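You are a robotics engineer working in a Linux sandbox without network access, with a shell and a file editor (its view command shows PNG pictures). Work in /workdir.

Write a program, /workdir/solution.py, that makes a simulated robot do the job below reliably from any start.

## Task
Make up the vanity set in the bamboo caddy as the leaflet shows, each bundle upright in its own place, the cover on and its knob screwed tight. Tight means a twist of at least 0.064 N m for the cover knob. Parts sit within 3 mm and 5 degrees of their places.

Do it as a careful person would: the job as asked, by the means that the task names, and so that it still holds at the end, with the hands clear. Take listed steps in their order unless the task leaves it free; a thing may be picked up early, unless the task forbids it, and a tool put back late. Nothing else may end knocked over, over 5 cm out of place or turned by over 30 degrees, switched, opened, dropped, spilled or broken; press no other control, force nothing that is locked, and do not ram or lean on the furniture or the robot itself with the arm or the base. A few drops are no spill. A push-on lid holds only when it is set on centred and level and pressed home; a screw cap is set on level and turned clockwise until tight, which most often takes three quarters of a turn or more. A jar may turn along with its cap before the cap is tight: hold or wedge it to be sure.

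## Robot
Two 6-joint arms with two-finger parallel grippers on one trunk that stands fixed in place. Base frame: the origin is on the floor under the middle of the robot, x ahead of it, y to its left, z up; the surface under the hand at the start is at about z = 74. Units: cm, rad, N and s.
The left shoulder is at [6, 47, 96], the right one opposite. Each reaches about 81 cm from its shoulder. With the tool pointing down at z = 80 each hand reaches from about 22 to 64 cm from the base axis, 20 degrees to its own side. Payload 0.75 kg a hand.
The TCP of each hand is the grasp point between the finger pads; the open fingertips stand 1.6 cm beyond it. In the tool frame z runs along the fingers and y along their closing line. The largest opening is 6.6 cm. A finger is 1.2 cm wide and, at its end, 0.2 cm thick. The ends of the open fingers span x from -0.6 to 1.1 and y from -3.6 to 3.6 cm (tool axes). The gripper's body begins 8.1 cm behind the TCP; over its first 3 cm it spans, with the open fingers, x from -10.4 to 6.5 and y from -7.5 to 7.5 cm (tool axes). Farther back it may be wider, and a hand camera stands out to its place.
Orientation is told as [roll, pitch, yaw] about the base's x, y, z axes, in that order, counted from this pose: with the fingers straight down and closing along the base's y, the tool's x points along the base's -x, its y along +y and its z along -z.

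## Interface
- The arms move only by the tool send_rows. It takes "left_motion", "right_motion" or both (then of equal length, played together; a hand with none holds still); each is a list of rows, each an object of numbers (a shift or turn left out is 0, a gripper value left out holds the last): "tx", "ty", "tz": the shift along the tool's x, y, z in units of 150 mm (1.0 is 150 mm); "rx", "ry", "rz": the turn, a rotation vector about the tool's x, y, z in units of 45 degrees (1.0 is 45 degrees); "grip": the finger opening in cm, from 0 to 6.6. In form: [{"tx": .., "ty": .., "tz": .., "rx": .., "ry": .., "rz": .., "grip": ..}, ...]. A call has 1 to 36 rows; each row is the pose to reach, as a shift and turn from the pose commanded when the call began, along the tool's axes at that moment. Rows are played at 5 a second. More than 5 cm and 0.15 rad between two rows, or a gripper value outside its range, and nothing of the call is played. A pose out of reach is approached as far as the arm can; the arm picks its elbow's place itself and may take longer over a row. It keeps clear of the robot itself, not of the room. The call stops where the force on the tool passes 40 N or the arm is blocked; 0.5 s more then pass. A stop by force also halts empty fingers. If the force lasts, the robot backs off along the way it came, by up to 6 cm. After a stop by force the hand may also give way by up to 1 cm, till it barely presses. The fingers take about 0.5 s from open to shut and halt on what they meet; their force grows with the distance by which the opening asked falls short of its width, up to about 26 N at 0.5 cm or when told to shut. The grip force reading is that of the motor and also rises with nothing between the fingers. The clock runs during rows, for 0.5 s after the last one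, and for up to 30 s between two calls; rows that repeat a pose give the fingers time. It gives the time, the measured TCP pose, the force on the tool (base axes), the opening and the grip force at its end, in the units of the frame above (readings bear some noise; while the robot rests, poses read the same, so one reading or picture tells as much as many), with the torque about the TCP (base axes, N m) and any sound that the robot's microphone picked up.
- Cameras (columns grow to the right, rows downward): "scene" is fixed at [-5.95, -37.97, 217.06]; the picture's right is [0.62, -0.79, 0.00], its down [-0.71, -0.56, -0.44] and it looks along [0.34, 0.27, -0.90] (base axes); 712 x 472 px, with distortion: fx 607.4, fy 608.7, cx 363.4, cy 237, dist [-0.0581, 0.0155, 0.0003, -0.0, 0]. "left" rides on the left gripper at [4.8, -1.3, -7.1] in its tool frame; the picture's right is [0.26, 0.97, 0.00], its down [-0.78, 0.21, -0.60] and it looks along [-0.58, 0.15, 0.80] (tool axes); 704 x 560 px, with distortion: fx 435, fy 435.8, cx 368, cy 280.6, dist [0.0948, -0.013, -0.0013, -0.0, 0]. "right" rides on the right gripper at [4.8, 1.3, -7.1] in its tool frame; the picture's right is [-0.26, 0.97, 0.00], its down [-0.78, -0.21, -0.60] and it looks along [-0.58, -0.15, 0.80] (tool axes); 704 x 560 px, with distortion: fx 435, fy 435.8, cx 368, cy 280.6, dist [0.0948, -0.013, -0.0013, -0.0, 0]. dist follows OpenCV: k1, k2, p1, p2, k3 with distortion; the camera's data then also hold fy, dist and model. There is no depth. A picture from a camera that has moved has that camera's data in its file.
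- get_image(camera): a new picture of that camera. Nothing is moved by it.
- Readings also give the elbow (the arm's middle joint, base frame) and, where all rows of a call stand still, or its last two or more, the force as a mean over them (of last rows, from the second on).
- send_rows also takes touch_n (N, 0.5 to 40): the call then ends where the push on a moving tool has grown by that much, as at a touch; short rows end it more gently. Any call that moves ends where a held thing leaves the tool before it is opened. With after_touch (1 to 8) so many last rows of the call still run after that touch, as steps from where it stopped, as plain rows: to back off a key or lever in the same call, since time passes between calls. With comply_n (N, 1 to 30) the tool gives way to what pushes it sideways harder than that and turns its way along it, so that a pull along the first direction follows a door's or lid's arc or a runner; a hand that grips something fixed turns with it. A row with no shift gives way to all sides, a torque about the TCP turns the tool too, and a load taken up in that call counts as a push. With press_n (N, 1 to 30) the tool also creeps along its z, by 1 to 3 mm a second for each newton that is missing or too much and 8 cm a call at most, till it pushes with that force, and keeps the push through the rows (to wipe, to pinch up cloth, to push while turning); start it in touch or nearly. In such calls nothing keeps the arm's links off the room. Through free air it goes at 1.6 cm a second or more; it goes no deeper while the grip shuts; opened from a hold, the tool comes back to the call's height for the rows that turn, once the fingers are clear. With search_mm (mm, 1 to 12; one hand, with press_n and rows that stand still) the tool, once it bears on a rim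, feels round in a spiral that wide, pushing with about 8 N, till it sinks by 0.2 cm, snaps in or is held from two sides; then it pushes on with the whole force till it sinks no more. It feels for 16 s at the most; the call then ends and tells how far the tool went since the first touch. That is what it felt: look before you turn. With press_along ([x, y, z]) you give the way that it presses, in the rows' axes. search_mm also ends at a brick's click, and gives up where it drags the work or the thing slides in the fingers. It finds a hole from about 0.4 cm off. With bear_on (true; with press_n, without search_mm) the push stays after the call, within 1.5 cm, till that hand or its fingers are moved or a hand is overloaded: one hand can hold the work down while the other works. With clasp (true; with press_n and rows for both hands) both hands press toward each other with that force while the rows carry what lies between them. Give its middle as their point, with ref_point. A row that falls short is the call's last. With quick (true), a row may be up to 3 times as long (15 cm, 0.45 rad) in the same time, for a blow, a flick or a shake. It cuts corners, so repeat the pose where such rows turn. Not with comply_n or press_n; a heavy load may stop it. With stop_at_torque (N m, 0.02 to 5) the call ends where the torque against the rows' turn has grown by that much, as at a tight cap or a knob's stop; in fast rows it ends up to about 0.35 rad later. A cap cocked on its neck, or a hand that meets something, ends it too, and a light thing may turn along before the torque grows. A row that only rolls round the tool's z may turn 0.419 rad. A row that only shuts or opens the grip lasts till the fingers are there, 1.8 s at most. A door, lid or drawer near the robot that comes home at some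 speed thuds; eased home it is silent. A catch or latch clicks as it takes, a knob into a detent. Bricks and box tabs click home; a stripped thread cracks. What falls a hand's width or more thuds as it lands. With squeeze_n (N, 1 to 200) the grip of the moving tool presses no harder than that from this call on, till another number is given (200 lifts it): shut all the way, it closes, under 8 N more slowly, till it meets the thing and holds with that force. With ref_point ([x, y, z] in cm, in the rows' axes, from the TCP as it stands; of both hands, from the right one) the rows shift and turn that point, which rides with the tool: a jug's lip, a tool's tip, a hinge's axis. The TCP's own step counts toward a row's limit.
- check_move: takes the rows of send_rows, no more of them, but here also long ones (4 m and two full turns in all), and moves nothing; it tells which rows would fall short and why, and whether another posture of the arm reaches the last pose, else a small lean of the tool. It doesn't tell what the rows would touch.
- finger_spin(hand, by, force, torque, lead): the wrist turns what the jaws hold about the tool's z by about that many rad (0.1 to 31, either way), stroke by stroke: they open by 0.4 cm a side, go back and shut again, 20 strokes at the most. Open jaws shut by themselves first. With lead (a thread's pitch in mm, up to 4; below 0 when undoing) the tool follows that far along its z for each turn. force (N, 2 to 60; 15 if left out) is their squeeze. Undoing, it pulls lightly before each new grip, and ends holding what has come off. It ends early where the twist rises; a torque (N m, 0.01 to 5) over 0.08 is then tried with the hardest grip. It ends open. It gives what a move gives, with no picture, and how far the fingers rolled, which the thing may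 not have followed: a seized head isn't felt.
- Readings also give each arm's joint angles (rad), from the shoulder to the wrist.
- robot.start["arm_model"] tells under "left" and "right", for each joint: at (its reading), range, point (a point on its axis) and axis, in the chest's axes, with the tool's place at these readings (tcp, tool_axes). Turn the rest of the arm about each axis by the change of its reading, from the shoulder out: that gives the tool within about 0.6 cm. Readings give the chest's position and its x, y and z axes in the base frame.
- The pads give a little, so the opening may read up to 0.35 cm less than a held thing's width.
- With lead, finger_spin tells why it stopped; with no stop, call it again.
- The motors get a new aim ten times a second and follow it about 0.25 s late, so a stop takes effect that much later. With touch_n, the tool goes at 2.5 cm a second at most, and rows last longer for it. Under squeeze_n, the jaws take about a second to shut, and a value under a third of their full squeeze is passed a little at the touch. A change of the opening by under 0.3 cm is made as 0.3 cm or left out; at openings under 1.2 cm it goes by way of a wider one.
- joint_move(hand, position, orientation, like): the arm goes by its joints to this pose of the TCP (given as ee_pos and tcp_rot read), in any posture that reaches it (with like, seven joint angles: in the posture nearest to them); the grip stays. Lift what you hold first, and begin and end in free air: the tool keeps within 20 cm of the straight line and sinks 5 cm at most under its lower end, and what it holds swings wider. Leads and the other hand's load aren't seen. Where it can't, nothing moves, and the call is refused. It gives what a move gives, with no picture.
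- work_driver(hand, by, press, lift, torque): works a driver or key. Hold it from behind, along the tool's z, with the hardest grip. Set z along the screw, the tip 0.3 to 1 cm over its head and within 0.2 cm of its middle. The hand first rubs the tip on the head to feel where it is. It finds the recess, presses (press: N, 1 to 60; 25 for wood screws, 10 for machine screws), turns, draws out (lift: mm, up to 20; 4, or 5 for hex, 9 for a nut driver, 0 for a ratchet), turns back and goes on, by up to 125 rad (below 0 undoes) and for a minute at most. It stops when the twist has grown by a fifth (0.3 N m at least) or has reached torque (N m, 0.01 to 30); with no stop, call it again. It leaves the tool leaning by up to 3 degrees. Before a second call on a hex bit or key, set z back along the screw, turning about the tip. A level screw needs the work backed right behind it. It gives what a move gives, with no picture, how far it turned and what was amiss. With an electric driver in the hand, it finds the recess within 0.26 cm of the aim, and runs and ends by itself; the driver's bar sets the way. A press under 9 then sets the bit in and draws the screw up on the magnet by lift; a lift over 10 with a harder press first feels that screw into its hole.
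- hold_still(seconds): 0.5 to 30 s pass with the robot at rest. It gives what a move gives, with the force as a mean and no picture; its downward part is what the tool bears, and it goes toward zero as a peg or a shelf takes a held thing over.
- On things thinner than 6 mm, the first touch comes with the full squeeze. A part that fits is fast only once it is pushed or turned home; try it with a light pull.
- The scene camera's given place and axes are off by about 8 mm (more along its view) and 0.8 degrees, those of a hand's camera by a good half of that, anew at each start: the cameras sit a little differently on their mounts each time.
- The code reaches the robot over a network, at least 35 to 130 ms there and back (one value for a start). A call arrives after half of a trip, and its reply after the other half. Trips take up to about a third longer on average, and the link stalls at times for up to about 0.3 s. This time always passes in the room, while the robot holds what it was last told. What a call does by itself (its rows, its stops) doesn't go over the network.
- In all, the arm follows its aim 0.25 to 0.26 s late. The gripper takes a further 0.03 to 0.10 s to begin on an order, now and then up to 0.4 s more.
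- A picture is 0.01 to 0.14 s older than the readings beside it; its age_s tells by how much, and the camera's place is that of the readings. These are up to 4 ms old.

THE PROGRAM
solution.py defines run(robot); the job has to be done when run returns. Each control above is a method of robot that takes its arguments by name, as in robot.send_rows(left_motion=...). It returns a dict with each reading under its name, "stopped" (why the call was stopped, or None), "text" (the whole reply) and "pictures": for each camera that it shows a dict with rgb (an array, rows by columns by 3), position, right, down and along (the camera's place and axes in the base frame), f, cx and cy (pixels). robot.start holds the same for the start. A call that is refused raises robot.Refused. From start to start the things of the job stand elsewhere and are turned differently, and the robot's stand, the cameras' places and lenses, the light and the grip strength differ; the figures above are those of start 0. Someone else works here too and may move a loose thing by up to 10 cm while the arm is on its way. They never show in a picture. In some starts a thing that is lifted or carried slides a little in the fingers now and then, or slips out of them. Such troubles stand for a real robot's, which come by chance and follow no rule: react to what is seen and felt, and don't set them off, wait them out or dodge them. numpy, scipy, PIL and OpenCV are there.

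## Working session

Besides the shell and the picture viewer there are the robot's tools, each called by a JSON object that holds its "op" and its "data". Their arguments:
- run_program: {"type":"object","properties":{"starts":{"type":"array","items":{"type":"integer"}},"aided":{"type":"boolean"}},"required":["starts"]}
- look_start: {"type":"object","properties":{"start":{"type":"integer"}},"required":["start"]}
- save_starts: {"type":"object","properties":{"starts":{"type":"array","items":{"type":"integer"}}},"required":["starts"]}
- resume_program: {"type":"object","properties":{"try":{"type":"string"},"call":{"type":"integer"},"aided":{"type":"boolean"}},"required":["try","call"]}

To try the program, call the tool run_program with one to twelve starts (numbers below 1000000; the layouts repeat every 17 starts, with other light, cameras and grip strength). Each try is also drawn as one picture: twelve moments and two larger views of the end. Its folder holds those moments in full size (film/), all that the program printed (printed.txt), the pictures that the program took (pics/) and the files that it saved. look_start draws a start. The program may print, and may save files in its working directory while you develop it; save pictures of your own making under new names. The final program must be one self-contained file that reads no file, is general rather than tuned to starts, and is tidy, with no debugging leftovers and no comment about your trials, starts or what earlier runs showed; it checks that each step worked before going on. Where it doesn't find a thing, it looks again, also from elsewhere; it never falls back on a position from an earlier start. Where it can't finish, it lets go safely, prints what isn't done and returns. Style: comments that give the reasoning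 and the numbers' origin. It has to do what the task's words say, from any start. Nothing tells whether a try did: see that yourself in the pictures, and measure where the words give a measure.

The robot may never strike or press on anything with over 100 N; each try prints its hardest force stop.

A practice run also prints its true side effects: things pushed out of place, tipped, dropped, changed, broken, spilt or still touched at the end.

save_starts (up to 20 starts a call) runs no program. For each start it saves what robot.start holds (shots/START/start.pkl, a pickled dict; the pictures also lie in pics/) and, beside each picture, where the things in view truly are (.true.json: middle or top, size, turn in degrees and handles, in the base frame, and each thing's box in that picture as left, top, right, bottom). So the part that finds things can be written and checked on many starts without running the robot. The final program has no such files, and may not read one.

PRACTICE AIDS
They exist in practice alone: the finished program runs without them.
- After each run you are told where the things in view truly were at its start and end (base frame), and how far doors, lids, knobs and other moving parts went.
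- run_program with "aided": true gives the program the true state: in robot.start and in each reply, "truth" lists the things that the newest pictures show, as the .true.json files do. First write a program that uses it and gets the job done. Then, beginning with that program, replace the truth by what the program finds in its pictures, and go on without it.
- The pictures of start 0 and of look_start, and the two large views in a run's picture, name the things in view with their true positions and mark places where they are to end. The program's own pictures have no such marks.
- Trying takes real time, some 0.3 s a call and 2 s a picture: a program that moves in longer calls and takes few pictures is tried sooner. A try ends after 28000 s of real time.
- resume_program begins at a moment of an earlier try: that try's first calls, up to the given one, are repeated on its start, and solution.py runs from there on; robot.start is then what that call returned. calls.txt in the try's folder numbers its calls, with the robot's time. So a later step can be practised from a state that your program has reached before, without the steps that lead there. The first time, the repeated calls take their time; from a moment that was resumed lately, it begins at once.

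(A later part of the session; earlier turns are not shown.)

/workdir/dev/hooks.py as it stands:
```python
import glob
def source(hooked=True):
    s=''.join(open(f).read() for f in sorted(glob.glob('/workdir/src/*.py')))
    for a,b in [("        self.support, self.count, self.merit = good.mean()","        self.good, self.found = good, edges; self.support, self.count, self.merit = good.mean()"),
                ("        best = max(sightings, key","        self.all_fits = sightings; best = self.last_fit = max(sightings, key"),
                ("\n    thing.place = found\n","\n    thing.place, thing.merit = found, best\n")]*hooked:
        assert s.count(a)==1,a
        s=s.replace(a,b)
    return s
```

```bash
cd /workdir; ls; ls dev dev/bak; wc -l src/* 2>/dev/null || wc -l dev/src/*; cat dev/build.py; cat /tmp/hook.py; head -5 dev/trace.py
```

```text
dev
pics
runs
shots
solution.py
src
start0
dev:
aid.py
armdata.pkl
b.py
bak
base0.py
board.pkl
build.py
cmp.py
cov.py
crops.py
e1.py
e10.py
e11.py
e2.py
e3.py
e4.py
e5.py
e6.py
e7.py
e8.py
e9.py
ed.py
f2.sh
fake.py
fin.py
fingers.pkl
fingers2.pkl
fit_arm.py
fit_board.py
fit_fingers.py
fit_things.py
force.py
force2.py
geo0.py
hooks.py
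k8.py
kin0.py
lagfit.py
lg.sh
lib.py
lift.py
lint.py
models.py
mont.py
plan_test.py
pp.py
pull.py
redo.py
reg_cover.py
reg_cover2.py
rel.py
rp.py
sh.py
show_board.py
slide.py
slot.py
slot2.py
sup.py
t10.py
t11.py
t12.py
t13.py
t14.py
t15.py
t16.py
t17.py
t8.py
t9.py
tight.py
tl.sh
trace.py
walk.py
wat.py

dev/bak:
pre_final
solution_053.py
src_040241.tgz
src_040332.tgz
v045
v050
v051
v053
v059
   127 src/10_geometry.py
   125 src/20_shapes.py
   128 src/25_things.py
   272 src/30_vision.py
   173 src/35_search.py
   167 src/40_arm.py
   154 src/45_motion.py
    95 src/50_room.py
   243 src/55_cell.py
    96 src/60_survey.py
   188 src/62_seek.py
   217 src/70_plan.py
   398 src/80_skills.py
   133 src/90_job.py
  2516 total
import sys,glob
from hooks import source
s=source(len(sys.argv)>1)
for f in sys.argv[1:]: s+='\n\n'+open(f).read()
compile(s,'solution.py','exec'); open('/workdir/solution.py','w').write(s); print(len(s.splitlines()),'lines')
K=[0]; sk0=start_knob; sar0=seen_at_rest
def start_knob(c,t,goal):
    K[0]+=1
    if K[0]==1:
        steer(t,shifted(goal,np.array([4,0.3,1.2])),.8); t.holder.grip(4.6); raise Trouble('test drop')
    sk0(c,t,goal)
def seen_at_rest(c,t,arm):
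    if t is c.knob and K[0]==2: K[0]+=1; c.cover.lose(); return None
    return sar0(c,t,arm)
CAD=(45.7,-6.6,-94); RESUME=None; MAXREC=12; SCREW=True; R=[0]
def traced():
    G=globals(); k=[0]; fit0=Cell.fit; send0=Arm.send; print0=print
    def fit(c,t,vs,spread,*a):
        P=t.now(); H=t.held; ok=fit0(c,t,vs,spread,*a); f=c.last_fit; k[0]+=1; nm=f'v{k[0]:03d}'; c.shots=[]
```

```bash
cd /workdir; diff -r src dev/bak/v059 ; cat src/80_skills.py
```

```text
diff -r src/25_things.py dev/bak/v059/25_things.py
14c14
< CADDY_FLOOR, CADDY_SHOULDER, CADDY_RIM, COVER_TOP = 0.6, 3.15, 3.98, 9.0
---
> CADDY_FLOOR, CADDY_SHOULDER, CADDY_RIM = 0.6, 3.15, 3.98
diff -r src/35_search.py dev/bak/v059/35_search.py
88,89c88,89
< def level_at(points, floor=CADDY_FLOOR):
<     """The height of the mat or the table under points; within the caddy's walls, that of a floor."""
---
> def level_at(points):
>     """The height of the caddy's floor, the mat or the table under points."""
91c91
<     return np.where((np.abs(points[..., :2] - BOARD_MIDDLE) < BOARD_HALF).all(-1), floor * inside, TABLE_TOP)
---
>     return np.where((np.abs(points[..., :2] - BOARD_MIDDLE) < BOARD_HALF).all(-1), CADDY_FLOOR * inside, TABLE_TOP)
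diff -r src/55_cell.py dev/bak/v059/55_cell.py
116c116
<         self.knob = Thing("knob", "knob", knob_shape(), (1.4, 1.4, 1.3), 0, COVER_TOP)
---
>         self.knob = Thing("knob", "knob", knob_shape(), (1.4, 1.4, 1.3), 0, CADDY_SHOULDER + 5.85)
diff -r src/62_seek.py dev/bak/v059/62_seek.py
54c54
< def levelled(thing, homes, floor):
---
> def levelled(thing, homes):
56c56
<     place, level, options = thing.place, level_at(thing.place[:3, 3], floor), []
---
>     place, options = thing.place, []
65c65
<             options.append((place[2, :3] @ up, pose((*place[:2, 3], level + rest[2, 3]), axes)))
---
>             options.append((place[2, :3] @ up, pose((*place[:2, 3], level_at(place[:3, 3]) + rest[2, 3]), axes)))
82,84c82,83
<     scenery, top = cell.scenery(thing), thing.goal[2, 3] + thing.half[2] + 1.3
<     hull = Hull(thing, [Cues(view, scenery, thing.shape) for view in views], (*low, TABLE_TOP + 0.2), (*high, top))
<     floor = COVER_TOP if thing is cell.knob and cell.covered else CADDY_FLOOR
---
>     scenery = cell.scenery(thing)
>     hull = Hull(thing, [Cues(view, scenery, thing.shape) for view in views], (*low, TABLE_TOP + 0.2), (*high, 8.5))
91c90
<             return hull.score(level_poses(rows, level_at(rows, floor)) @ rest) * fresh
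---
>             return hull.score(level_poses(rows, level_at(rows)) @ rest) * fresh
97c96
<             guesses += [level_poses(row, level_at(row, floor)) @ rest] * bool(merit > 0.1)
---
>             guesses += [level_poses(row, level_at(row)) @ rest] * bool(merit > 0.1)
116c115
<     thing.place = levelled(thing, homes, floor)
---
>     thing.place = levelled(thing, homes)
diff -r src/80_skills.py dev/bak/v059/80_skills.py
90,103c90,98
< def check_slide(cell, cover, start):
<     """The smooth cover can slide by more than a journey leaves room for. Then it goes back, or is lifted higher."""
<     arm = cover.holder
<     views, held, place = [cell.look(arm)], cover.held, cover.now()
<     sighting = cell.fit(cover, views, held_spread(cover, 0.4) + resting_spread(place, 0, 0, 1.3, 0))
<     slide = (place - cover.now())[2, 3]
<     if not (sighting and sighting.agreed and slide > 0.6):
<         cover.held = held
<     elif slide < 1.3 or in_caddy(start):
<         arm.line(raised(arm.tool, slide), 1.0)
<     else:
<         steer(cover, raised(start, -0.1), 0.4)
<         release(cover, start)
<         raise Trouble("the cover slides in the fingers")
---
> def slide_of(cell, thing):
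>     """How far (cm) the held part has slid down in the fingers; 0 unless the hand's own camera shows it clearly."""
>     views, held, place = [cell.look(thing.holder)], thing.held, thing.now()
>     sighting = cell.fit(thing, views, held_spread(thing, 0.4) + resting_spread(place, 0, 0, 1.3, 0))
>     slide = (place - thing.now())[2, 3]
>     if sighting and sighting.agreed and slide > 0.6:
>         return slide
>     thing.held = held
>     return 0
115c110,111
<     arm.line(raised(arm.tool, rise_at(thing, thing.place)), 1.0)
---
>     start = thing.now()
>     arm.line(raised(arm.tool, rise_at(thing, start)), 1.0)
117,118c113,121
<     if thing is cell.cover and not by_stud(grasp):
<         check_slide(cell, thing, thing.place)
---
>     # The camera sees a divider end on, and the fingers hide a stud.
>     slide = 0 if thing.kind == "divider" or by_stud(grasp) else slide_of(cell, thing)
>     # A long slide leaves too little hold for a journey; on open ground the part can go straight back.
>     if slide > 1.3 and not in_caddy(start):
>         steer(thing, raised(start, -0.1), 0.4)
>         release(thing, thing.place)
>         raise Trouble(f"the {thing.name} slides in the fingers")
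>     if slide:
>         arm.line(raised(arm.tool, slide), 1.0)


# ---------------------------------------------------------------------------
# Taking a part, carrying it and setting it down.
# ---------------------------------------------------------------------------

SQUEEZE = {"divider": 22, "bundle": 10, "cover": 20, "knob": 10}  # N


def held_spread(thing, slack):
    """The doubt about a held part: it can slide over the pads and swing about the line between them."""
    axes = adjoint(inverse(thing.held) @ pose(thing.grasp.pad))
    return axes @ spread_of(0.2 * slack, 0.06, 0.2 * slack, 0.03, 0.08 * slack, 0.03) @ axes.T


def holds(arm, grasp):
    """Whether the fingers stand as far apart as the part is wide; their pads give by up to 0.35 cm."""
    return max(grasp.width - 0.5, 0.15) < arm.gap < grasp.width + 0.4


def feel(thing):
    if not holds(thing.holder, thing.grasp):
        raise Trouble(f"the {thing.name} has slipped out")


def watch(cell, thing, slack=0.4):
    """See how the held part sits in the hand. Unless the views agree, it may have slid: look again, and wider."""
    best, needed = None, 0.22 if by_stud(thing.grasp) else 0.32  # a hidden stud leaves only the faint edges
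    for slack in (slack, 2.5, 4):
        feel(thing)
        held, sighting = thing.held, cell.fit(thing, cell.looks(thing.holder), held_spread(thing, slack), needed)
        # By chance alone a wide search meets up to 0.1 more of the edges.
        if sighting and (not best or sighting.share > best.share + 0.12):
            best = sighting
        else:
            thing.held = held
        if best and best.agreed:
            return
    if not best:
        raise Trouble(f"the {thing.name} is not seen in the hand")


def reach_for(cell, thing, arm, grasp):
    """Bring the open fingers around a part, making sure twice on the way that it is still there."""
    def hand(back):
        return thing.place @ grasp.tool @ pose((0, 0, -back))

    cell.park(cell.other(arm))
    cell.travel(arm, arm.model.angles(hand(HOVER)), grasp.opening)
    slotted = thing.kind == "divider" and thing.place[2, 2] > 0.99
    needed = 0.32 if thing is cell.cover else 0.2  # half of an outline can be lost against the dark beyond the table
    # The last aim is taken with the fingertips just short of the part.
    pad, way = carry(grasp.tool, grasp.pad), grasp.tool[:3, 2]
    short = max(3.3, 1.3 + np.min((thing.half + pad * np.sign(way)) / (np.abs(way) + 1e-9)))
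    for back, slide in ((short + 1.2, 0.25), (short, 0.12)):
        if not cell.fit(thing, [cell.look(arm)], resting_spread(thing.place, 0.02 if slotted else slide), needed):
            thing.lose()
            raise Trouble(f"the {thing.name} is not where it was")
        arm.line(hand(back), 1.2)
    arm.aim(hand(short), grasp.pad, (grasp.opening - grasp.width) / 5)
    arm.line(hand(0), 0.9)
    if not arm.aim(hand(0), grasp.pad, 0.15) and length(carry(arm.tool, grasp.pad) - carry(hand(0), grasp.pad)) > 0.6:
        thing.lose()
        raise Trouble(f"the fingers do not get around the {thing.name}")


def clasp(thing, arm, grasp):
    """Shut the fingers, which centre the part between them."""
    held = inverse(arm.tool) @ thing.place
    held[1, 3] -= carry(held @ grasp.tool, grasp.pad)[1]
    arm.grip(0, SQUEEZE[thing.kind])
    if not holds(arm, grasp):
        thing.lose()
        raise Trouble(f"the fingers missed the {thing.name}")
    thing.held, thing.grasp, thing.holder, arm.load = held, grasp, arm, thing


def release(thing, end):
    """Open the fingers; the part should come to rest as high and as level as its end."""
    arm = thing.holder
    thing.place, thing.holder, arm.load = pose((*thing.now()[:2, 3], end[2, 3]), end[:3, :3]), None, None
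    arm.grip(thing.grasp.opening)


def seen_at_rest(cell, thing, arm):
    rise = 0.3 if thing.kind == "divider" else 0.08  # it alone can hang in its place
    return cell.fit(thing, cell.looks(arm), resting_spread(thing.place, 0.2, rise=rise, tilt=0.02))


def check_slide(cell, cover, start):
    """The smooth cover can slide by more than a journey leaves room for. Then it goes back, or is lifted higher."""
    arm = cover.holder
    views, held, place = [cell.look(arm)], cover.held, cover.now()
    sighting = cell.fit(cover, views, held_spread(cover, 0.4) + resting_spread(place, 0, 0, 1.3, 0))
    slide = (place - cover.now())[2, 3]
    if not (sighting and sighting.agreed and slide > 0.6):
        cover.held = held
    elif slide < 1.3 or in_caddy(start):
        arm.line(raised(arm.tool, slide), 1.0)
    else:
        steer(cover, raised(start, -0.1), 0.4)
        release(cover, start)
        raise Trouble("the cover slides in the fingers")


def take(cell, thing, move):
    arm, grasp = move.arm, move.grasp
    thing.place = move.start
    reach_for(cell, thing, arm, grasp)
    if grasp.pad is CORNER:
        # A divider that lies flat is so low that the fingertips have to slide on the ground.
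        arm.line(raised(arm.tool, -0.3), 0.2, free=False)
        arm.press(2)
    clasp(thing, arm, grasp)
    arm.line(raised(arm.tool, rise_at(thing, thing.place)), 1.0)
    feel(thing)
    if thing is cell.cover and not by_stud(grasp):
        check_slide(cell, thing, thing.place)


def bring(cell, thing, end):
    """Carry the held part to over its end, and see there how it sits in the hand."""
    arm = thing.holder
    with suppress(Trouble):
        cell.park(cell.other(arm))
    cell.travel(arm, arm.model.angles(raised(end, rise_at(thing, end)) @ inverse(thing.held)))
    feel(thing)
    post_lookout(cell, thing, end)
    watch(cell, thing, 1)


def line_up(thing, place, within):
    """Bring the held part's foot over its place. Tells whether it came within so many cm."""
    return thing.holder.aim(place @ inverse(thing.held), carry(thing.held, (0, 0, -thing.half[2])), within)


def steer(thing, place, step):
    thing.holder.line(place @ inverse(thing.held), step, free=False)


def lower(cell, thing, place, step, slack=0.35):
    """Lower the held part to a pose, and see that it got there."""
    steer(thing, place, step)
    watch(cell, thing)
    if thing.now()[2, 3] > place[2, 3] + slack:
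        raise Jam(f"the {thing.name} does not go down")


def set_down(cell, thing, end):
    if thing.kind == "divider":
        line_up(thing, raised(end, 1.6), 0.08)
        lower(cell, thing, raised(end, 0.6), 0.4)
    else:
        line_up(thing, raised(end, 0.7), 0.5)
    lower(cell, thing, raised(end, -0.1), 0.4, 0.7)
    release(thing, end)


def feed(thing, place, slack=0.2, force=3, sways=((0, 0), (0.2, 0.2), (0.35, 0.35))):
    """Lower the held part a little into a close fit. Where it catches, press and sway it in figures of eight.

    A leaning hand that is only told to go deeper pushes along its own axis, which wedges the part.
    """
    steer(thing, place, 0.4)
    for sway in (*sways, None):
        x, y, z = place[:3, 3] - thing.now()[:3, 3]
        if -z < slack:
            return
        if sway is None:
            raise Jam(f"the {thing.name} catches")
        angles = np.linspace(0, 2 * np.pi, 13 if any(sway) else 2)
        thing.holder.press(force, [(x + sway[0] * np.sin(a), y + sway[1] * np.sin(2 * a), 0) for a in angles])


def insert_divider(cell, thing, goal):
    """The slots leave 0.5 mm a side, so one corner goes into its slot first and guides the other."""
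    over, corner = CADDY_RIM - CADDY_FLOOR, np.array([goal[0, 3], -2.15, CADDY_RIM])

    def leaning(angle, y, z):
        return hinge(X, angle, corner + (0, y, z)) @ pose(-corner) @ raised(goal, over)

    def check(place, slack):
        """Where it catches, it may slide in the fingers unfelt. In both slots it can lean by 4 degrees at most."""
        watch(cell, thing)
        if abs(thing.now()[0, 2]) > np.radians(7):
            raise Trouble(f"the {thing.name} has missed its slots")
        if thing.now()[2, 3] > place[2, 3] + slack:
            raise Jam(f"the {thing.name} sticks")

    line_up(thing, leaning(0.2, 0.15, 0.6), 0.15)
    watch(cell, thing)
    line_up(thing, leaning(0.2, 0.15, 0.3), 0.08)
    feed(thing, leaning(0.2, 0.05, -0.3))
    # At this lean the high corner meets the rim when the low one is 0.85 cm deep.
    feed(thing, leaning(0.2, -0.1, -0.8), sways=((0, 0), (0.2, 0.2)))
    # It passes the far wall only while the divider bears on the near one, which a sway would undo.
    steer(thing, leaning(0.12, -0.3, -0.6), 0.8)
    feed(thing, leaning(0.08, -0.25, -0.95), 0.3, sways=[(0, 0)])
    feed(thing, leaning(0.02, -0.1, -1.5), 0.4, sways=[(0, 0)])
    check(leaning(0, 0, -1.5), 0.7)
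    # The fingertips have to stay over the rim. If it is held too low for that, it glides the rest of its way.
    tips = carry(goal @ inverse(thing.held), finger_points(thing.grasp.width))[:, 2].min()
    end = raised(goal, max(CADDY_RIM + 0.1 - tips, -0.15))
    feed(thing, raised(end, (thing.now() - end)[2, 3] / 2), 0.4)
    feed(thing, end, 0.25)
    check(end, 0.45)
    thing.holder.relax()
    release(thing, goal)


def insert_bundle(cell, thing, goal):
    """Its third of the caddy leaves 4 mm a side: it is lined up over the dividers, the rim and the floor."""
    arm = thing.holder
    line_up(thing, raised(goal, 7.2), 0.15)
    lower(cell, thing, raised(goal, 4.2), 1.0, 0.7)
    line_up(thing, raised(goal, 4.0), 0.12)
    # It shifts by up to 3 mm as the hand opens, so it is set down until it stands well. A third of a shift recurs.
    aim = goal
    for tries_left in range(6, -1, -1):
        lower(cell, thing, raised(aim, 0.5), 0.8, 0.7)
        # Dragged over the floor it would swing in the grip, so the last aim is a hair above it.
        if not any(line_up(thing, raised(aim, 0.1), within) for within in (0.06, 0.1)):
            steer(thing, aim, 0.4)
        release(thing, goal)
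        if not (tries_left and seen_at_rest(cell, thing, arm)):
            return
        miss = (thing.place - goal)[:3, 3] * (1, 1, 0)
        if length(miss) < 0.13:
            return
        aim = shifted(goal, np.clip((aim - goal)[:3, 3] - miss / 3, -0.18, 0.18))
        clasp(thing, arm, thing.grasp)


def seat_cover(cell, thing, goal):
    """The cover fits the caddy's lip closely. Pressed lightly and swayed, it finds its way down the lip's bevel."""
    line_up(thing, raised(goal, 5.6), 0.15)
    lower(cell, thing, raised(goal, 1.7), 0.8, 0.7)
    line_up(thing, raised(goal, 1.4), 0.1)
    # The caddy tips easily across its length, so the cover sways less that way.
    for height in (0.3, -0.1):
        feed(thing, raised(goal, height), 0.3, 5, ((0, 0), (0.4, 0.15), (0.7, 0.3), (1.0, 0.4)))
    watch(cell, thing)
    if thing.now()[2, 3] > goal[2, 3] + 0.3:
        raise Jam("the cover stays on the caddy's lip")
    thing.holder.relax()
    release(thing, goal)


def start_knob(cell, thing, goal):
    """Set the knob on the stud, where its thread begins."""
    line_up(thing, raised(goal, THREAD + 0.8), 0.07)
    watch(cell, thing)
    line_up(thing, raised(goal, THREAD + 0.7), 0.07)
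    steer(thing, raised(goal, THREAD - 0.3), 0.3)
    thing.holder.press(3)
    watch(cell, thing)
    down = thing.now()
    if not on_stud(thing, down):
        if not lifts_cover(cell, thing):
            raise Jam("the knob does not go on the stud")
        feed(thing, down, 0.3)
    thing.holder.relax()
    release(thing, raised(goal, THREAD))


def lifts_cover(cell, knob):
    """Try the held knob with a light pull: if its thread has caught, the cover comes up with it."""
    arm, cover = knob.holder, cell.cover
    arm.line(raised(arm.tool, 1.5), 0.6)
    views, lift = cell.looks(arm), (knob.now() - raised(knob.goal, THREAD))[:3, 3]

    def merit(place):
        return sum(Fit(view.picture, view.camera, cover.shape, place, cell.scenery(cover) + view.hands,
                       resting_spread(place, 0.15, rise=0.2), cell.rng).merit for view in views)

    return merit(shifted(cover.place, lift)) > merit(cover.place)


def on_stud(knob, place):
    off = place[:3, 3] - knob.goal[:3, 3]
    return length(off[:2]) < 0.4 and abs(off[2] - THREAD / 2) < THREAD / 2 + 0.22 and place[2, 2] > 0.98


def put(cell, thing, detour):
    """Set the held part down on its way and see where it rests. After five jams it is left lifted clear."""
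    skills = {"divider": insert_divider, "bundle": insert_bundle, "cover": seat_cover, "knob": start_knob}
    arm = thing.holder
    for tries_left in range(4, -1, -1):
        # It may sit in the hand otherwise than before, so where it goes is chosen anew.
        move = plan(cell, thing, **detour)
        if move is None:
            raise Trouble(f"the {thing.name} cannot be set down as it is held")
        bring(cell, thing, move.end)
        try:
            (skills[thing.kind] if move.final else set_down)(cell, thing, move.end)
            break
        except Trouble as trouble:
            if not (thing.holder and holds(arm, thing.grasp)):
                raise
            lift = move.end[2, 3] + rise_at(thing, move.end) - thing.now()[2, 3]
            arm.line(raised(arm.tool, max(lift, 1)), 0.8)
            if not (tries_left and isinstance(trouble, Jam)):
                raise
            print(trouble)
            watch(cell, thing, 1)
    arm.line(arm.tool @ pose((0, 0, -HOVER)), 1.0)
    if not seen_at_rest(cell, thing, arm):
        thing.lose()


# ---------------------------------------------------------------------------
# Screwing the knob on. It lies too far out for the hand to stand upright over
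# it, so the leaning hand swings around it, lets go and swings back.
# ---------------------------------------------------------------------------

TIGHT = 0.07  # N m; a tenth over what is asked, and the stop comes later than told


def best_stroke(cell):
    """The arm, the grasp and the two headings between which the hand swings best around the knob."""
    knob, options = cell.knob, []
    headings, blocks = np.radians(np.arange(-180, 360, 10)), cell.blocks(knob)
    for arm, grasp in product(cell.arms, [g for g in knob.grasps if not g.cost and g.tool[2, 2] < -0.7]):
        path = arm.model.angles(hinge(Z, headings, knob.goal[:3, 3]) @ grasp.tool)
        good = (cramp(path) < 0.8) & (cell.room(arm, path, blocks, grasp.opening, alone=True)[1] > 1.5)
        first = 0
        for i in range(1, len(path)):
            if not (good[i - 1] and good[i]) or np.abs(path[i] - path[i - 1]).max() > 0.5:
                first = i
            elif i - first <= 15:
                lean = np.arccos(-grasp.tool[2, 2])
                merit = headings[i] - headings[first] - 2 * lean - cramp(path[first:i + 1]).mean()
                options.append((merit, arm, grasp, headings[first], headings[i]))
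    if not options:
        raise Trouble("no arm can turn the knob")
    return max(options, key=lambda option: option[0])[1:]


def screw_knob(cell):
    """Run the knob down to its last half turn. If it is there already, turn it tight."""
    knob, cover = cell.knob, cell.cover
    arm, grasp, low, high = best_stroke(cell)

    def hand(heading):
        return hinge(Z, heading, knob.place[:3, 3]) @ grasp.tool

    def heading():
        return high - 1 + turn_of(arm.tool[:3, :3] @ hand(high - 1)[:3, :3].T)[2]

    def swing_to(end, step, **options):
        arm.follow(arm.model.angles(hand(np.linspace(heading(), end, 30))), step, **options)

    def stroke(angle, squeeze, **options):
        """Swing back, grip, turn clockwise by an angle and let go. Tells whether the torque stopped it."""
        swing_to(high, 4.4)
        if not any(arm.aim(hand(high), within=within) for within in (0.15, 0.3)):
            raise Trouble("the fingers do not get around the knob")
        arm.grip(0, squeeze)
        if not holds(arm, grasp):
            knob.lose()
            raise Trouble("the fingers missed the knob")
        try:
            swing_to(high - angle, 4.0, free=False, **options)
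        except Trouble as trouble:
            if "torque" not in str(trouble):
                raise
        stopped = bool(arm.reply["stopped"])
        knob.place[2, 3] = max(knob.goal[2, 3], knob.place[2, 3] - PITCH * (high - heading()) / (2 * np.pi))
        if not stopped:
            arm.relax()
        arm.grip(grasp.width + 0.85)
        return stopped

    knob.place = hinge(Z, high, knob.place[:3, 3])
    reach_for(cell, knob, arm, grasp)
    knob.place[:2, 3] = (knob.place[:2, 3] + knob.goal[:2, 3]) / 2
    cell.inspected = firm = False
    # The pads carry 0.009 N m for each N of squeeze: at 7 N they slip before it is tight, at 18 N well after.
    if knob.bearer:
        # Two stops tell that it is tight. The joints' friction can feign one, so those that come early count half.
        turned = stops = 0
        while stops < 2 and turned < 5 * np.pi:
            stopped = stroke(high - low, 18, stop_at_torque=TIGHT)
            turned += high - heading()
            stops += stopped * (1 if turned > 2.3 else 0.5)
        firm = stops >= 2
        stroke(0.6, 16)  # after a stop the hand jerks back, so the last twist is one without a stop
    else:
        way = 2 * np.pi * (min(THREAD, knob.place[2, 3] - knob.goal[2, 3]) / PITCH - 0.5)
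        for done in np.arange(0, way - 0.3, high - low):
            stroke(min(high - low, way - done), 7)
    arm.line(arm.tool @ pose((0, 0, -HOVER)), 1.0)
    if not cell.fit(knob, cell.looks(arm), resting_spread(knob.place, 0.08, rise=0.3)):
        knob.lose()
    if knob.place is None or knob.place[2, 3] > knob.goal[2, 3] + 0.2:
        raise Trouble("the knob has not gone down its thread")
    cell.tight, knob.bearer, knob.held = firm, cover, pose((knob.place[2, 3] - cover.goal[2, 3]) * UP)
    cover.cap, cover.grasps = knob_shape(knob.held[2, 3]), [g for g in cover.grasps if not by_stud(g)]
```

```bash
cd /workdir; cat src/90_job.py src/62_seek.py; cat dev/trace.py
```

```text
# ---------------------------------------------------------------------------
# The job.
# ---------------------------------------------------------------------------

ANY_SPOT = {"away": np.zeros(3), "clearance": 0}


def in_place(cell, thing):
    """Whether a part is done. The limits keep the measuring error within the 3 mm and 5 degrees allowed."""
    if thing.place is None or thing.holder:
        return False
    if thing is cell.knob:
        return cell.tight
    # Dividers and cover are held by their fit. The bundles stand free, and get less leeway while they can be reached.
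    limit = 0.3 if thing.kind != "bundle" else 0.23 if cell.covered else 0.17
    off = thing.place[:3, 3] - thing.goal[:3, 3]
    return length(off[:2]) < limit and abs(off[2]) < 0.3 and abs(thing.place[2, 2]) > np.cos(0.06)


def next_move(cell, thing):
    """The part to move next, its move and the detour asked of it: the part that is due, or one in its way."""
    detour = {}
    if cell.covered and thing not in (cell.cover, cell.knob):
        thing, detour = cell.cover, ANY_SPOT
    move = plan(cell, thing, **detour)
    if not detour and (move is None or move.cost > 5 * STOP_COST):
        spot = thing.place[:3, 3]
        near = [other for other in cell.besides(thing)
                if length(other.place[:3, 3] - spot) < 20 and not (in_place(cell, other) or other.bearer)]
        for others in [[other] for other in near] + [near] * (move is None):
            freed = plan(cell, thing, without=others)
            if freed and (move is None or freed.cost + 2 * STOP_COST < move.cost):
                for other in sorted(others, key=lambda other: length(other.place[:3, 3] - spot)):
                    aside = plan(cell, other, away=spot)
                    if aside:
                        return other, aside, {"away": spot}
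    if move is None:
        thing.lose()
        raise Trouble(f"no arm can move the {thing.name} as needed")
    return thing, move, detour


def undone(cell):
    """The parts that are not in place, in the leaflet's order."""
    return [thing for thing in cell.things if not in_place(cell, thing)]


def shift_part(cell, thing):
    """Take a part, or one that is in its way, and put it in its place or at a stop on the way there."""
    thing, move, detour = next_move(cell, thing)
    cell.inspected &= thing in (cell.cover, cell.knob) and not cell.tight
    take(cell, thing, move)
    put(cell, thing, detour)


def name_dividers(cell):
    """They are alike: one in a slot goes by that slot's name, and of two loose ones the nearer comes first."""
    left, right = cell.dividers

    def rank(place):
        if place is None:
            return 1000
        return 2000 if length((place - right.goal)[:3, 3]) < 1 else length((place - left.goal)[:3, 3])

    if rank(right.place) < rank(left.place):
        left.place, left.last, right.place, right.last = right.place, right.last, left.place, left.last


def advance(cell):
    """Do the next step, as it follows from what is known of the table."""
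    knob, cover = cell.knob, cell.cover
    if knob.bearer and cover.place is not None:
        knob.place = cover.place @ knob.held
    name_dividers(cell)
    due, lost = (undone(cell) + [knob])[0], [thing for thing in cell.things if thing.place is None]
    if not cell.surveyed:
        survey(cell)
    elif lost:
        seek(cell, lost[0])
    elif not knob.bearer and on_stud(knob, knob.place):
        screw_knob(cell)
    elif due in (cover, knob) and not cell.inspected:
        inspect(cell)  # a jolt can shift the bundles, even while the knob is screwed on
    elif due is knob and knob.bearer:
        screw_knob(cell)
    else:
        shift_part(cell, due)


def free_hand(cell, arm):
    """Set down what a hand still holds, on a free spot or else where it is, and draw the hand back."""
    thing = arm.load
    if thing:
        with suppress(Trouble):
            feel(thing)
            return put(cell, thing, ANY_SPOT)
    if arm.load:
        with suppress(Trouble):  # the touch ends it
            feel(thing)
            drop = carry(thing.now(), thing.skin())[:, 2].min() - TABLE_TOP
            arm.line(raised(arm.tool, -drop), 0.5, free=False, touch_n=6)
        thing.lose()
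    if arm.model and arm.tool[2, 3] < 14:
        with suppress(Trouble):
            arm.grip(min(arm.gap + 1.5, OPEN))
            arm.line(arm.tool @ pose((0, 0, -HOVER)), 1.0)


def recover(cell):
    cell.inspected = False
    for arm in cell.arms:
        free_hand(cell, arm)


def run(robot):
    cell, troubles = Cell(robot), []
    # The job takes 13 to 20 steps. It is given up when the same trouble keeps coming back.
    for _ in range(70):
        try:
            advance(cell)
        except Trouble as trouble:
            print(trouble)
            troubles.append(str(trouble))
            recover(cell)
        if (cell.inspected and not undone(cell)) or any(troubles.count(trouble) > 5 for trouble in troubles):
            break
    for arm in sorted(cell.arms, key=lambda arm: arm is not cell.lookout):
        with suppress(Trouble):
            cell.park(arm)
    names = ", ".join(thing.name for thing in undone(cell))
    print(f"Not done: {names}." if names else "The vanity set is made up.")


def rests_of(thing):
    """The ways in which a part rests on level ground, as poses over the point under its middle."""
    upright, lying = pose((0, 0, thing.half[2])), hinge(Y, np.pi / 2, (0, 0, thing.half[0] - 0.03))
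    if thing.kind == "cover":  # upside down, it leans on its stud by 0.37 rad
        return [upright, lying, upright @ hinge(X, np.pi / 2), hinge(X, np.pi + 0.37, (0, 0, 3.75))]
    return {"divider": [lying], "bundle": [upright, lying],
            "knob": [upright, lying, upright @ hinge(Y, np.pi)]}[thing.kind]


def homes_of(cell, thing, hull):
    """The poses in which the caddy or a holder may keep a part."""
    if thing.kind != "divider":
        return [thing.goal]
    # A divider may also lean across a third of the caddy, or be cocked in a holder's mouth. Then its end shows.
    leaning = [hinge(Y, side * np.radians(50), (x + side / 2, 0, 2.9)) for x in (-5.2, 0, 5.2) for side in SIDES]
    leaning += [hinge(Y, angle, (*holder, HOLDER_RIM)) @ pose((0, 0, 2.9))
                for holder in HOLDERS for angle in (-0.6, -0.4, 0.4, 0.6)]
    end = np.array(list(product([0], (-1.5, 0, 1.5), (2.6, 3.0))))
    leaning = sorted((place for place in leaning if hull.at(carry(place, end)) > 0.55), key=hull.score)
    return HOLDER_PLACES + [divider.goal for divider in cell.dividers] + leaning[-1:]


def match(cell, thing, views, reach, grain):
    """Move a thing to where its edges fit best in several views at once, and tell how well (0 to 1).

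    reach limits the shift and turn along the caddy's axes; grain is the pictures' blur in cm.
    """
    start, sights = thing.place, []
    for view in sorted(views, key=lambda view: length(view.camera[:3, 3] - start[:3, 3])):
        pixels = grain * view.picture.focal[0] / length(view.camera[:3, 3] - start[:3, 3])
        blur = 2 ** int(np.clip(round(np.log2(pixels)), 0, 3))
        edges = Edges(view.picture, view.camera, thing.shape, start, cell.scenery(thing) + view.hands, min(blur, 3), 90)
        if len(edges) >= 10 and len(sights) < 6:
            sights.append((view, edges, blur))

    def places(rows):
        turns = rows[..., 3:] - thing.is_round * (rows[..., 3:] @ start[:3, 2:3]) * start[:3, 2]
        return pose(start[:3, 3] + rows[..., :3], turn(turns) @ start[:3, :3])

    def score(rows):
        tried = places(rows)
        return sum(len(edges) * edges.scores(view.picture, inverse(view.camera) @ tried, blur)
                   for view, edges, blur in sights) / (sum(len(edges) for _, edges, _ in sights) + 20)

    if not sights:
        return 0.0
    row, merit = climb(score, -np.array(reach), reach, 600, cell.rng, 120)
    thing.place = places(row)
    return merit


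def levelled(thing, homes, floor):
    """The resting pose that is nearest to a thing's pose: in one of its homes, or else on level ground."""
    place, level, options = thing.place, level_at(thing.place[:3, 3], floor), []
    for home in homes:
        if length(place[:3, 3] - home[:3, 3]) < 1:
            return pose((*place[:2, 3], home[2, 3]), home[:3, :3])
    for rest in rests_of(thing):
        # The part's own direction that points up; a round part may have rolled.
        up = unit(place[2, :3] * (1, 1, 0)) if thing.is_round and abs(rest[2, 2]) < 0.5 else rest[2, :3]
        for up in (up, up * {"cover": (-1, -1, 1), "knob": 1}.get(thing.kind, -1)):  # its symmetry
            axes = swing(place[:3, :3] @ up, UP) @ place[:3, :3]
            options.append((place[2, :3] @ up, pose((*place[:2, 3], level + rest[2, 3]), axes)))
    return max(options, key=lambda option: option[0])[1]


def side_up(cell, cover, views):
    """The cover is as high as it is wide, so only its stud tells which side is up."""
    def merit(place):
        fits = [StudFit(view.picture, view.camera, place, cell.scenery(cover) + view.hands,
                        spread_of([0.15] * 3, [0.01] * 3)).support for view in views if view.arm]
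        return sum(fits) / (np.count_nonzero(fits) + 1) + 0.1 * place[2, 2]

    return max(cover.place @ hinge(X, np.arange(4) * np.pi / 2), key=merit)


def locate(cell, thing, views, middle=(0, 1), reach=(42, 27)):
    """Search views for a thing, first by its colours and then by its edges. Tells whether it is found."""
    low, high = np.subtract(middle, reach), np.add(middle, reach)
    scenery, top = cell.scenery(thing), thing.goal[2, 3] + thing.half[2] + 1.3
    hull = Hull(thing, [Cues(view, scenery, thing.shape) for view in views], (*low, TABLE_TOP + 0.2), (*high, top))
    floor = COVER_TOP if thing is cell.knob and cell.covered else CADDY_FLOOR
    guesses = []
    for rest in rests_of(thing):
        spots = [np.full(2, np.inf)]

        def score(rows):
            fresh = (length(rows[:, None, :2] - spots) > 3.5).all(1) & ((level_at(rows) > 0) == inside)
            return hull.score(level_poses(rows, level_at(rows, floor)) @ rest) * fresh

        # Only round parts can rest on the caddy's floor. Its shade passes for dark ones, so it gets one guess only.
        for inside in (False, False, False, thing.is_round):
            row, merit = climb(score, (*low, 0), (*high, 2 * np.pi), 12000, cell.rng)
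            spots.append(row[:2])
            guesses += [level_poses(row, level_at(row, floor)) @ rest] * bool(merit > 0.1)
    homes = homes_of(cell, thing, hull)
    taken = [t.place[:3, 3] for t in cell.things if t.place is not None and t is not thing and t.kind == thing.kind]
    # A part's edges score 0.3 to 0.6 where it is, and under 0.25 on other things.
    best, found = 0.0, None
    for number, thing.place in enumerate(guesses + homes):
        if number < len(guesses):
            match(cell, thing, views, (2, 2, 0, 0, 0, 0.4), 0.3)
        match(cell, thing, views, (0.4, 0.4, 0.4, 0.12, 0.12, 0.1), 0.15)
        merit = match(cell, thing, views, (0.15, 0.15, 0.15, 0.04, 0.04, 0.04), 0.05)
        if merit > best and hull.score(thing.place) > 0.1 and all(length(thing.place[:3, 3] - t) > 1 for t in taken):
            best, found = merit, thing.place
    if best < 0.27:
        thing.hint, thing.place = found, None  # worth a closer look
        return False
    thing.place = found
    if thing is cell.cover and not in_caddy(found):
        thing.place = found = side_up(cell, thing, views)
    # It rests level, unless it fits clearly better leaning on something.
    thing.place = levelled(thing, homes, floor)
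    shift = 0.5 + thing.half[1] * length(twist_between(found, thing.place)[3:])
    match(cell, thing, views, (shift, shift, 0, 0, 0, 0.1), 0.15)
    if match(cell, thing, views, (0.15, 0.15, 0, 0, 0, 0.04), 0.05) < best * (0.8 if thing is cell.cover else 0.9):
        thing.place = found
    return True


def survey(cell):
    """Find the board and the leaflet, calibrate the arms while they look over the table, and find the parts."""
    for arm in cell.arms:
        if arm.model:  # the arm may have hidden the board the last time
            arm.park[[0, 5]] = arm.sign * cell.rng.uniform(-0.4, 0.3)
        arm.follow(np.linspace(arm.q, arm.park, 40))
    picture = cell.picture("scene")
    cell.base = inverse(find_board(picture, [screen for arm in cell.arms for screen in arm.screens(arm.q)], cell.rng))
    cell.scene_camera, cell.leaflet = cell.base @ picture.told_pose, None
    for arm in cell.arms:
        arm.model = Calibration(cell.base @ arm.shoulder, arm.mount())
    for thing in cell.things:
        thing.lose()
    views = [overview(cell)]
    cell.scene_camera = views[0].camera
    cell.leaflet = find_leaflet(views[0], cell.rng)
    for arm in cell.arms:
        own = sweep(cell, arm)
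        if sum(view.on_board for view in own) < 4:
            raise Trouble(f"the {arm.side} camera does not make out the board")
        seat_camera(cell, own)
        views += own
    for view in views[1:]:
        if cell.leaflet is None:
            cell.leaflet = find_leaflet(view, cell.rng)
    for thing in cell.dividers + cell.bundles + [cell.knob, cell.cover]:
        locate(cell, thing, views)
    cell.surveyed = True


def seek(cell, thing):
    """Find a part again: around where it last was, all over the table, and then around the likeliest spot."""
    def look_around(place):
        spot = np.array([*place[:2, 3], 2])
        arm = min(cell.arms, key=lambda arm: length(arm.model.shoulder[:3, 3] - spot))
        views = [overview(cell)]
        for distance in (34, 30, 28, 26):
            views += look_at(cell, arm, spot, distance, views, OPEN)
        return locate(cell, thing, views, spot[:2], (16, 16))

    if not (thing.last is not None and look_around(thing.last)
            or locate(cell, thing, [overview(cell)] + [view for arm in cell.arms for view in sweep(cell, arm)])
            or thing.hint is not None and look_around(thing.hint)):
        raise Trouble(f"the {thing.name} is not found")


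def inspect(cell):
    """Measure from both sides where the bundles stand in the caddy; they show through the cover, if faintly."""
    views, unseen = [], cell.bundles
    for _ in range(3):
        for arm in sorted(cell.arms, key=lambda arm: arm is cell.lookout or arm.parked):
            cell.park(cell.other(arm))
            for view in look_at(cell, arm, np.array([2 * arm.sign, 0, 6]), 21, views, OPEN):
                # The caddy has 0.8 mm of play on the board, and it is the places in the caddy that count.
                caddy = Fit(view.picture, view.camera, CADDY, np.eye(4), cell.scenery() + view.hands,
                            resting_spread(np.eye(4), 0.06, 0.008, 0.01, 0.001), None)
                view.camera = inverse(caddy.sight()[0])
                views.append(view)
        unseen = [b for b in unseen if not (views and cell.fit(b, views[-2:], resting_spread(b.place, 0.2)))]
        if not unseen:
            break
    if not cell.covered:
        for bundle in unseen:
            bundle.lose()
    cell.inspected = True
CAD=(45.7,-6.6,-94); RESUME=None; MAXREC=12; SCREW=True; R=[0]
def traced():
    G=globals(); k=[0]; fit0=Cell.fit; send0=Arm.send; print0=print
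    def fit(c,t,vs,spread,*a):
        P=t.now(); H=t.held; ok=fit0(c,t,vs,spread,*a); f=c.last_fit; k[0]+=1; nm=f'v{k[0]:03d}'; c.shots=[]
        for i,v in enumerate(vs): overlay(v,[v.board,f.fits[i]],nm+'ab'[i]); keep(c,v,nm); c.shots[-1]['things'][t.name]=P; c.shots[-1].update(H=H,prior=spread,name=t.name)
        pickle.dump(c.shots,open(nm+'.pk','wb'))
        log(f'{nm} #{c.robot.n} {t.name[:5]} {"ok" if ok else "MISS"}{c.all_fits.index(f)}',*[f'B{v.board.support:.1f} T{g.count}/{g.support:.2f}' for v,g in zip(vs,f.fits)],*['S%.2f'%s for s in f.studs],f'd{length(f.twist[:3]):.2f}/{57*length(f.twist[3:]):.0f} {show(t.now())} |',true_of(c,t) if c.robot.truth else '')
        return ok
    def send(a,commands,*b,**kw):
        try: send0(a,commands,*b,**kw)
        finally:
            r=a.reply; log(f"     #{a.robot.n} {a.side[0]} n{len(commands)} q2 {a.q[2]:.2f} lag{((a.q-a.command)*1000).round().astype(int)} F{np.array(r[a.side+'_force']).round()} M{r[a.side+'_wrist_torque'][2]} gap {a.gap:.2f}",'' if not a.model else show(a.load.now()) if a.load else carry(a.tool,PAD),r['stopped'] or '')
            walk(a)
    Cell.fit=fit; Arm.send=send
    def wrap(name,after=None):
        f=G[name]
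        def g(c,*a,**kw):
            t=a[0] if a and isinstance(a[0],Thing) else None
            if name=='recover':
                R[0]+=1
                if R[0]>MAXREC: raise KeyboardInterrupt
            if name=='advance' and c.surveyed: save(c,f'at{c.robot.n}')
            if name=='screw_knob' and not SCREW: raise KeyboardInterrupt
            log('==',name,t.name if t else '',f'#{c.robot.n} t{c.robot.last["time"]:.0f}'); r=f(c,*a,**kw)
            if after: log('  ->',after(c,t,r,*a))
            return r
        G[name]=g
    def desc(c,t,m,*a):
        if m is None: return 'NONE'
        return f'{m.arm.side} {m.cost:.1f} w{m.grasp.width} '+' '.join(f"{np.degrees(np.arccos(-P[2,2])):.0f}{'u' if P[2,0]>0 else 'd'}" for P in (m.start@m.grasp.tool,m.end@m.grasp.tool))+(' goal' if m.final else ' stop '+show(m.end))
    def loc(c,t,r,_,views,*a):
        if not r or t.last is not None or t is c.cover:
            c.shots=[]; [keep(c,v,'seek') for v in views]; pickle.dump(c.shots,open(f'seek{c.robot.n}.pk','wb')); c.shots=[]
        return f'{t.merit:.2f} '+(show(t.place) if r else 'LOST')
    for n in ('advance','take','put','seen_at_rest','recover','seek','insert_divider','insert_bundle','seat_cover','start_knob','set_down','inspect'): wrap(n)
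    wrap('plan',desc); wrap('locate',loc); wrap('screw_knob',lambda c,*a:f'tight {c.tight}')
    wrap('best_stroke',lambda c,t,r:f'{r[0].side} lean {np.degrees(np.arccos(-r[1].tool[2,2])):.0f} span {np.degrees(r[3]-r[2]):.0f}')
    def say(*a): log('!!',*a); print0(*a)
    G['print']=say
CELL=[None]; WALK={}
def walk(a):
    c=CELL[0]; T=a.reply.get('truth') or []
    g=lambda nm:([t for t in T if nm in t['name']]+[None])[0]
    cad=g('caddy')
    if g('knob') and g('clear') and c.knob.bearer and not c.tight: log('     YAW',g('knob')['yaw'],(g('knob')['yaw']-g('clear')['yaw'])%360)
    if not cad or not hasattr(c,'tbase'): return
    out=[]; moved=False
    for t,nm in zip(c.bundles,('pink','blue','black')):
        u=g(nm)
        if not u: continue
        p=10*(carry(c.tbase,u['centre'])-carry(c.tbase,cad['centre'])-t.goal[:3,3])[:2]; tilt=min(u['tilt'],180-u['tilt'])
        if length(p)>9 or t.holder: WALK.pop(nm,None); continue
        o=WALK.setdefault(nm,(p,u['yaw']))
        if length(p-o[0])>1.3 or abs(u['yaw']-o[1])>2 or tilt>cad['tilt']+0.5: moved=True; WALK[nm]=(p,u['yaw'])
        out.append(f"{nm[:3]} {p[0]:.0f},{p[1]:.0f}/{u['yaw']:.0f}"+'^'*int(min(tilt,5)))
    if moved or cad['tilt']>0.5: log(f'WALK #{a.robot.n} cad{cad["tilt"]} z{cad["centre"][2]}',*out,'cover',g('clear') and (g('clear')['centre'][2],g('clear')['tilt']))
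    WALK['last']=out
run0=run
def run(robot):
    global Cell
    traced(); t0=time.time(); Cell0=Cell; spy=Spy(robot)
    if RESUME: spy.start.setdefault('pictures',{})['scene']=robot.get_image(camera='scene')['pictures']['scene']
    fresh=not RESUME and len(spy.start.get('pictures') or {})<3
    if fresh: spy.start['pictures']={k:robot.get_image(camera=k)['pictures'][k] for k in ('scene','left','right')}
    c=load(spy,RESUME) if RESUME else Cell(spy); c.shots=[]; Cell=lambda r:c; CELL[0]=c
    T=robot.start.get('truth')
    if fresh:
        T=robot.get_image(camera='scene').get('truth')
        for a in c.arms: a.anchor()
    if fresh: T=[dict(name='caddy',centre=CAD[:2],yaw=CAD[2])]
    if T and not RESUME: cad=[t for t in T if 'caddy' in t['name']][0]; c.tbase=inverse(hinge(Z,np.radians(cad['yaw']),[*cad['centre'][:2],74.9]))
    try: run0(spy)
    except KeyboardInterrupt: print("ABORT")
    print(WALK.get('last'))
    print(f'calls {spy.n} robot {spy.last["time"]:.0f}s real {time.time()-t0:.0f}s cpu {time.process_time():.0f}',{k:round(v) for k,v in spy.T.items()})
```

```bash
cd /workdir; export OMP_NUM_THREADS=1 OPENBLAS_NUM_THREADS=1; ls runs | tail -14; ls runs/059_start170071 | grep '^at'; sed "1s/RESUME=None/RESUME='059_start170071\/at283'/;1s/SCREW=True/SCREW=False/" dev/trace.py > /tmp/trace.py; head -1 /tmp/trace.py; python3 dev/build.py dev/aid.py /tmp/hook.py /tmp/trace.py; grep '^==' runs/059_start170071/log.txt | grep -A6 '#283' | head -20
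```

```text
058_start170070
058_start76
059_start170071
059_start170072
059_start170073
059_start170074
059_start170075
059_start170076
059_start170077
059_start170078
059_start170079
059_start170080
059_start170081
059_start170082
at113.ck
at162.ck
at201.ck
at246.ck
at252.ck
at283.ck
at319.ck
at34.ck
at429.ck
at434.ck
at471.ck
at73.ck
CAD=(45.7,-6.6,-94); RESUME='059_start170071/at283'; MAXREC=12; SCREW=False; R=[0]
2657 lines
== advance  #283 t484
== plan knob #283 t484
== take knob #283 t484
== put knob #294 t505
== plan knob #294 t505
== start_knob knob #298 t515
== seen_at_rest knob #317 t538
== advance  #319 t538
== screw_knob  #319 t538
```

{"op": "resume_program", "data": {"try": "059_start170071", "call": 283, "aided": true}}

```text
start 170071: the program ran to its end; ended at 689 s after 93 calls; force stops 0; side effects: none; picture: runs/060_start170071/film.png
truly, at the start (base frame, cm): divider middle [49.3, -13.7, 78.5], turned -87.0 degrees; divider middle [49.6, -19.7, 78.5], turned -87.0 degrees; pink swab bundle middle [30.6, 12.2, 78.6], turned 175.0 degrees; blue banded pad stack middle [57.4, 17.7, 78.3], turned 51.0 degrees; black swab bundle middle [46.4, 17.7, 78.6], turned -122.0 degrees; clear cover middle [53.9, 1.6, 78.3], turned -87.0 degrees; cover knob middle [31.9, -15.0, 76.2], turned 95.0 degrees; bamboo caddy middle [43.4, 1.0, 76.9], turned -87.0 degrees; vanity set kitting board middle [44.4, 1.1, 75.2], turned -87.0 degrees
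truly, at the end (base frame, cm): divider middle [43.3, 3.6, 78.8], turned -87.0 degrees; divider middle [43.6, -1.5, 78.8], turned -87.0 degrees; pink swab bundle middle [43.2, 6.1, 79.2], turned 40.0 degrees; blue banded pad stack middle [43.4, 1.2, 78.9], turned 31.0 degrees; black swab bundle middle [43.6, -3.8, 79.2], turned 102.0 degrees; clear cover middle [43.4, 1.0, 81.5], turned -87.0 degrees; cover knob middle [43.4, 1.0, 85.8], turned -1.0 degrees; bamboo caddy middle [43.4, 1.1, 76.9], turned -87.0 degrees; vanity set kitting board middle [44.4, 1.1, 75.2], turned -87.0 degrees; vanity set leaflet middle [76.2, 1.4, 87.3], turned -75.0 degrees
test drop
ABORT
['pin -0,1/40', 'blu -1,0/31', 'bla -1,-1/102']
calls 375 robot 689s real 389s cpu 25 {'send_rows': 332, 'get_image': 33}
```

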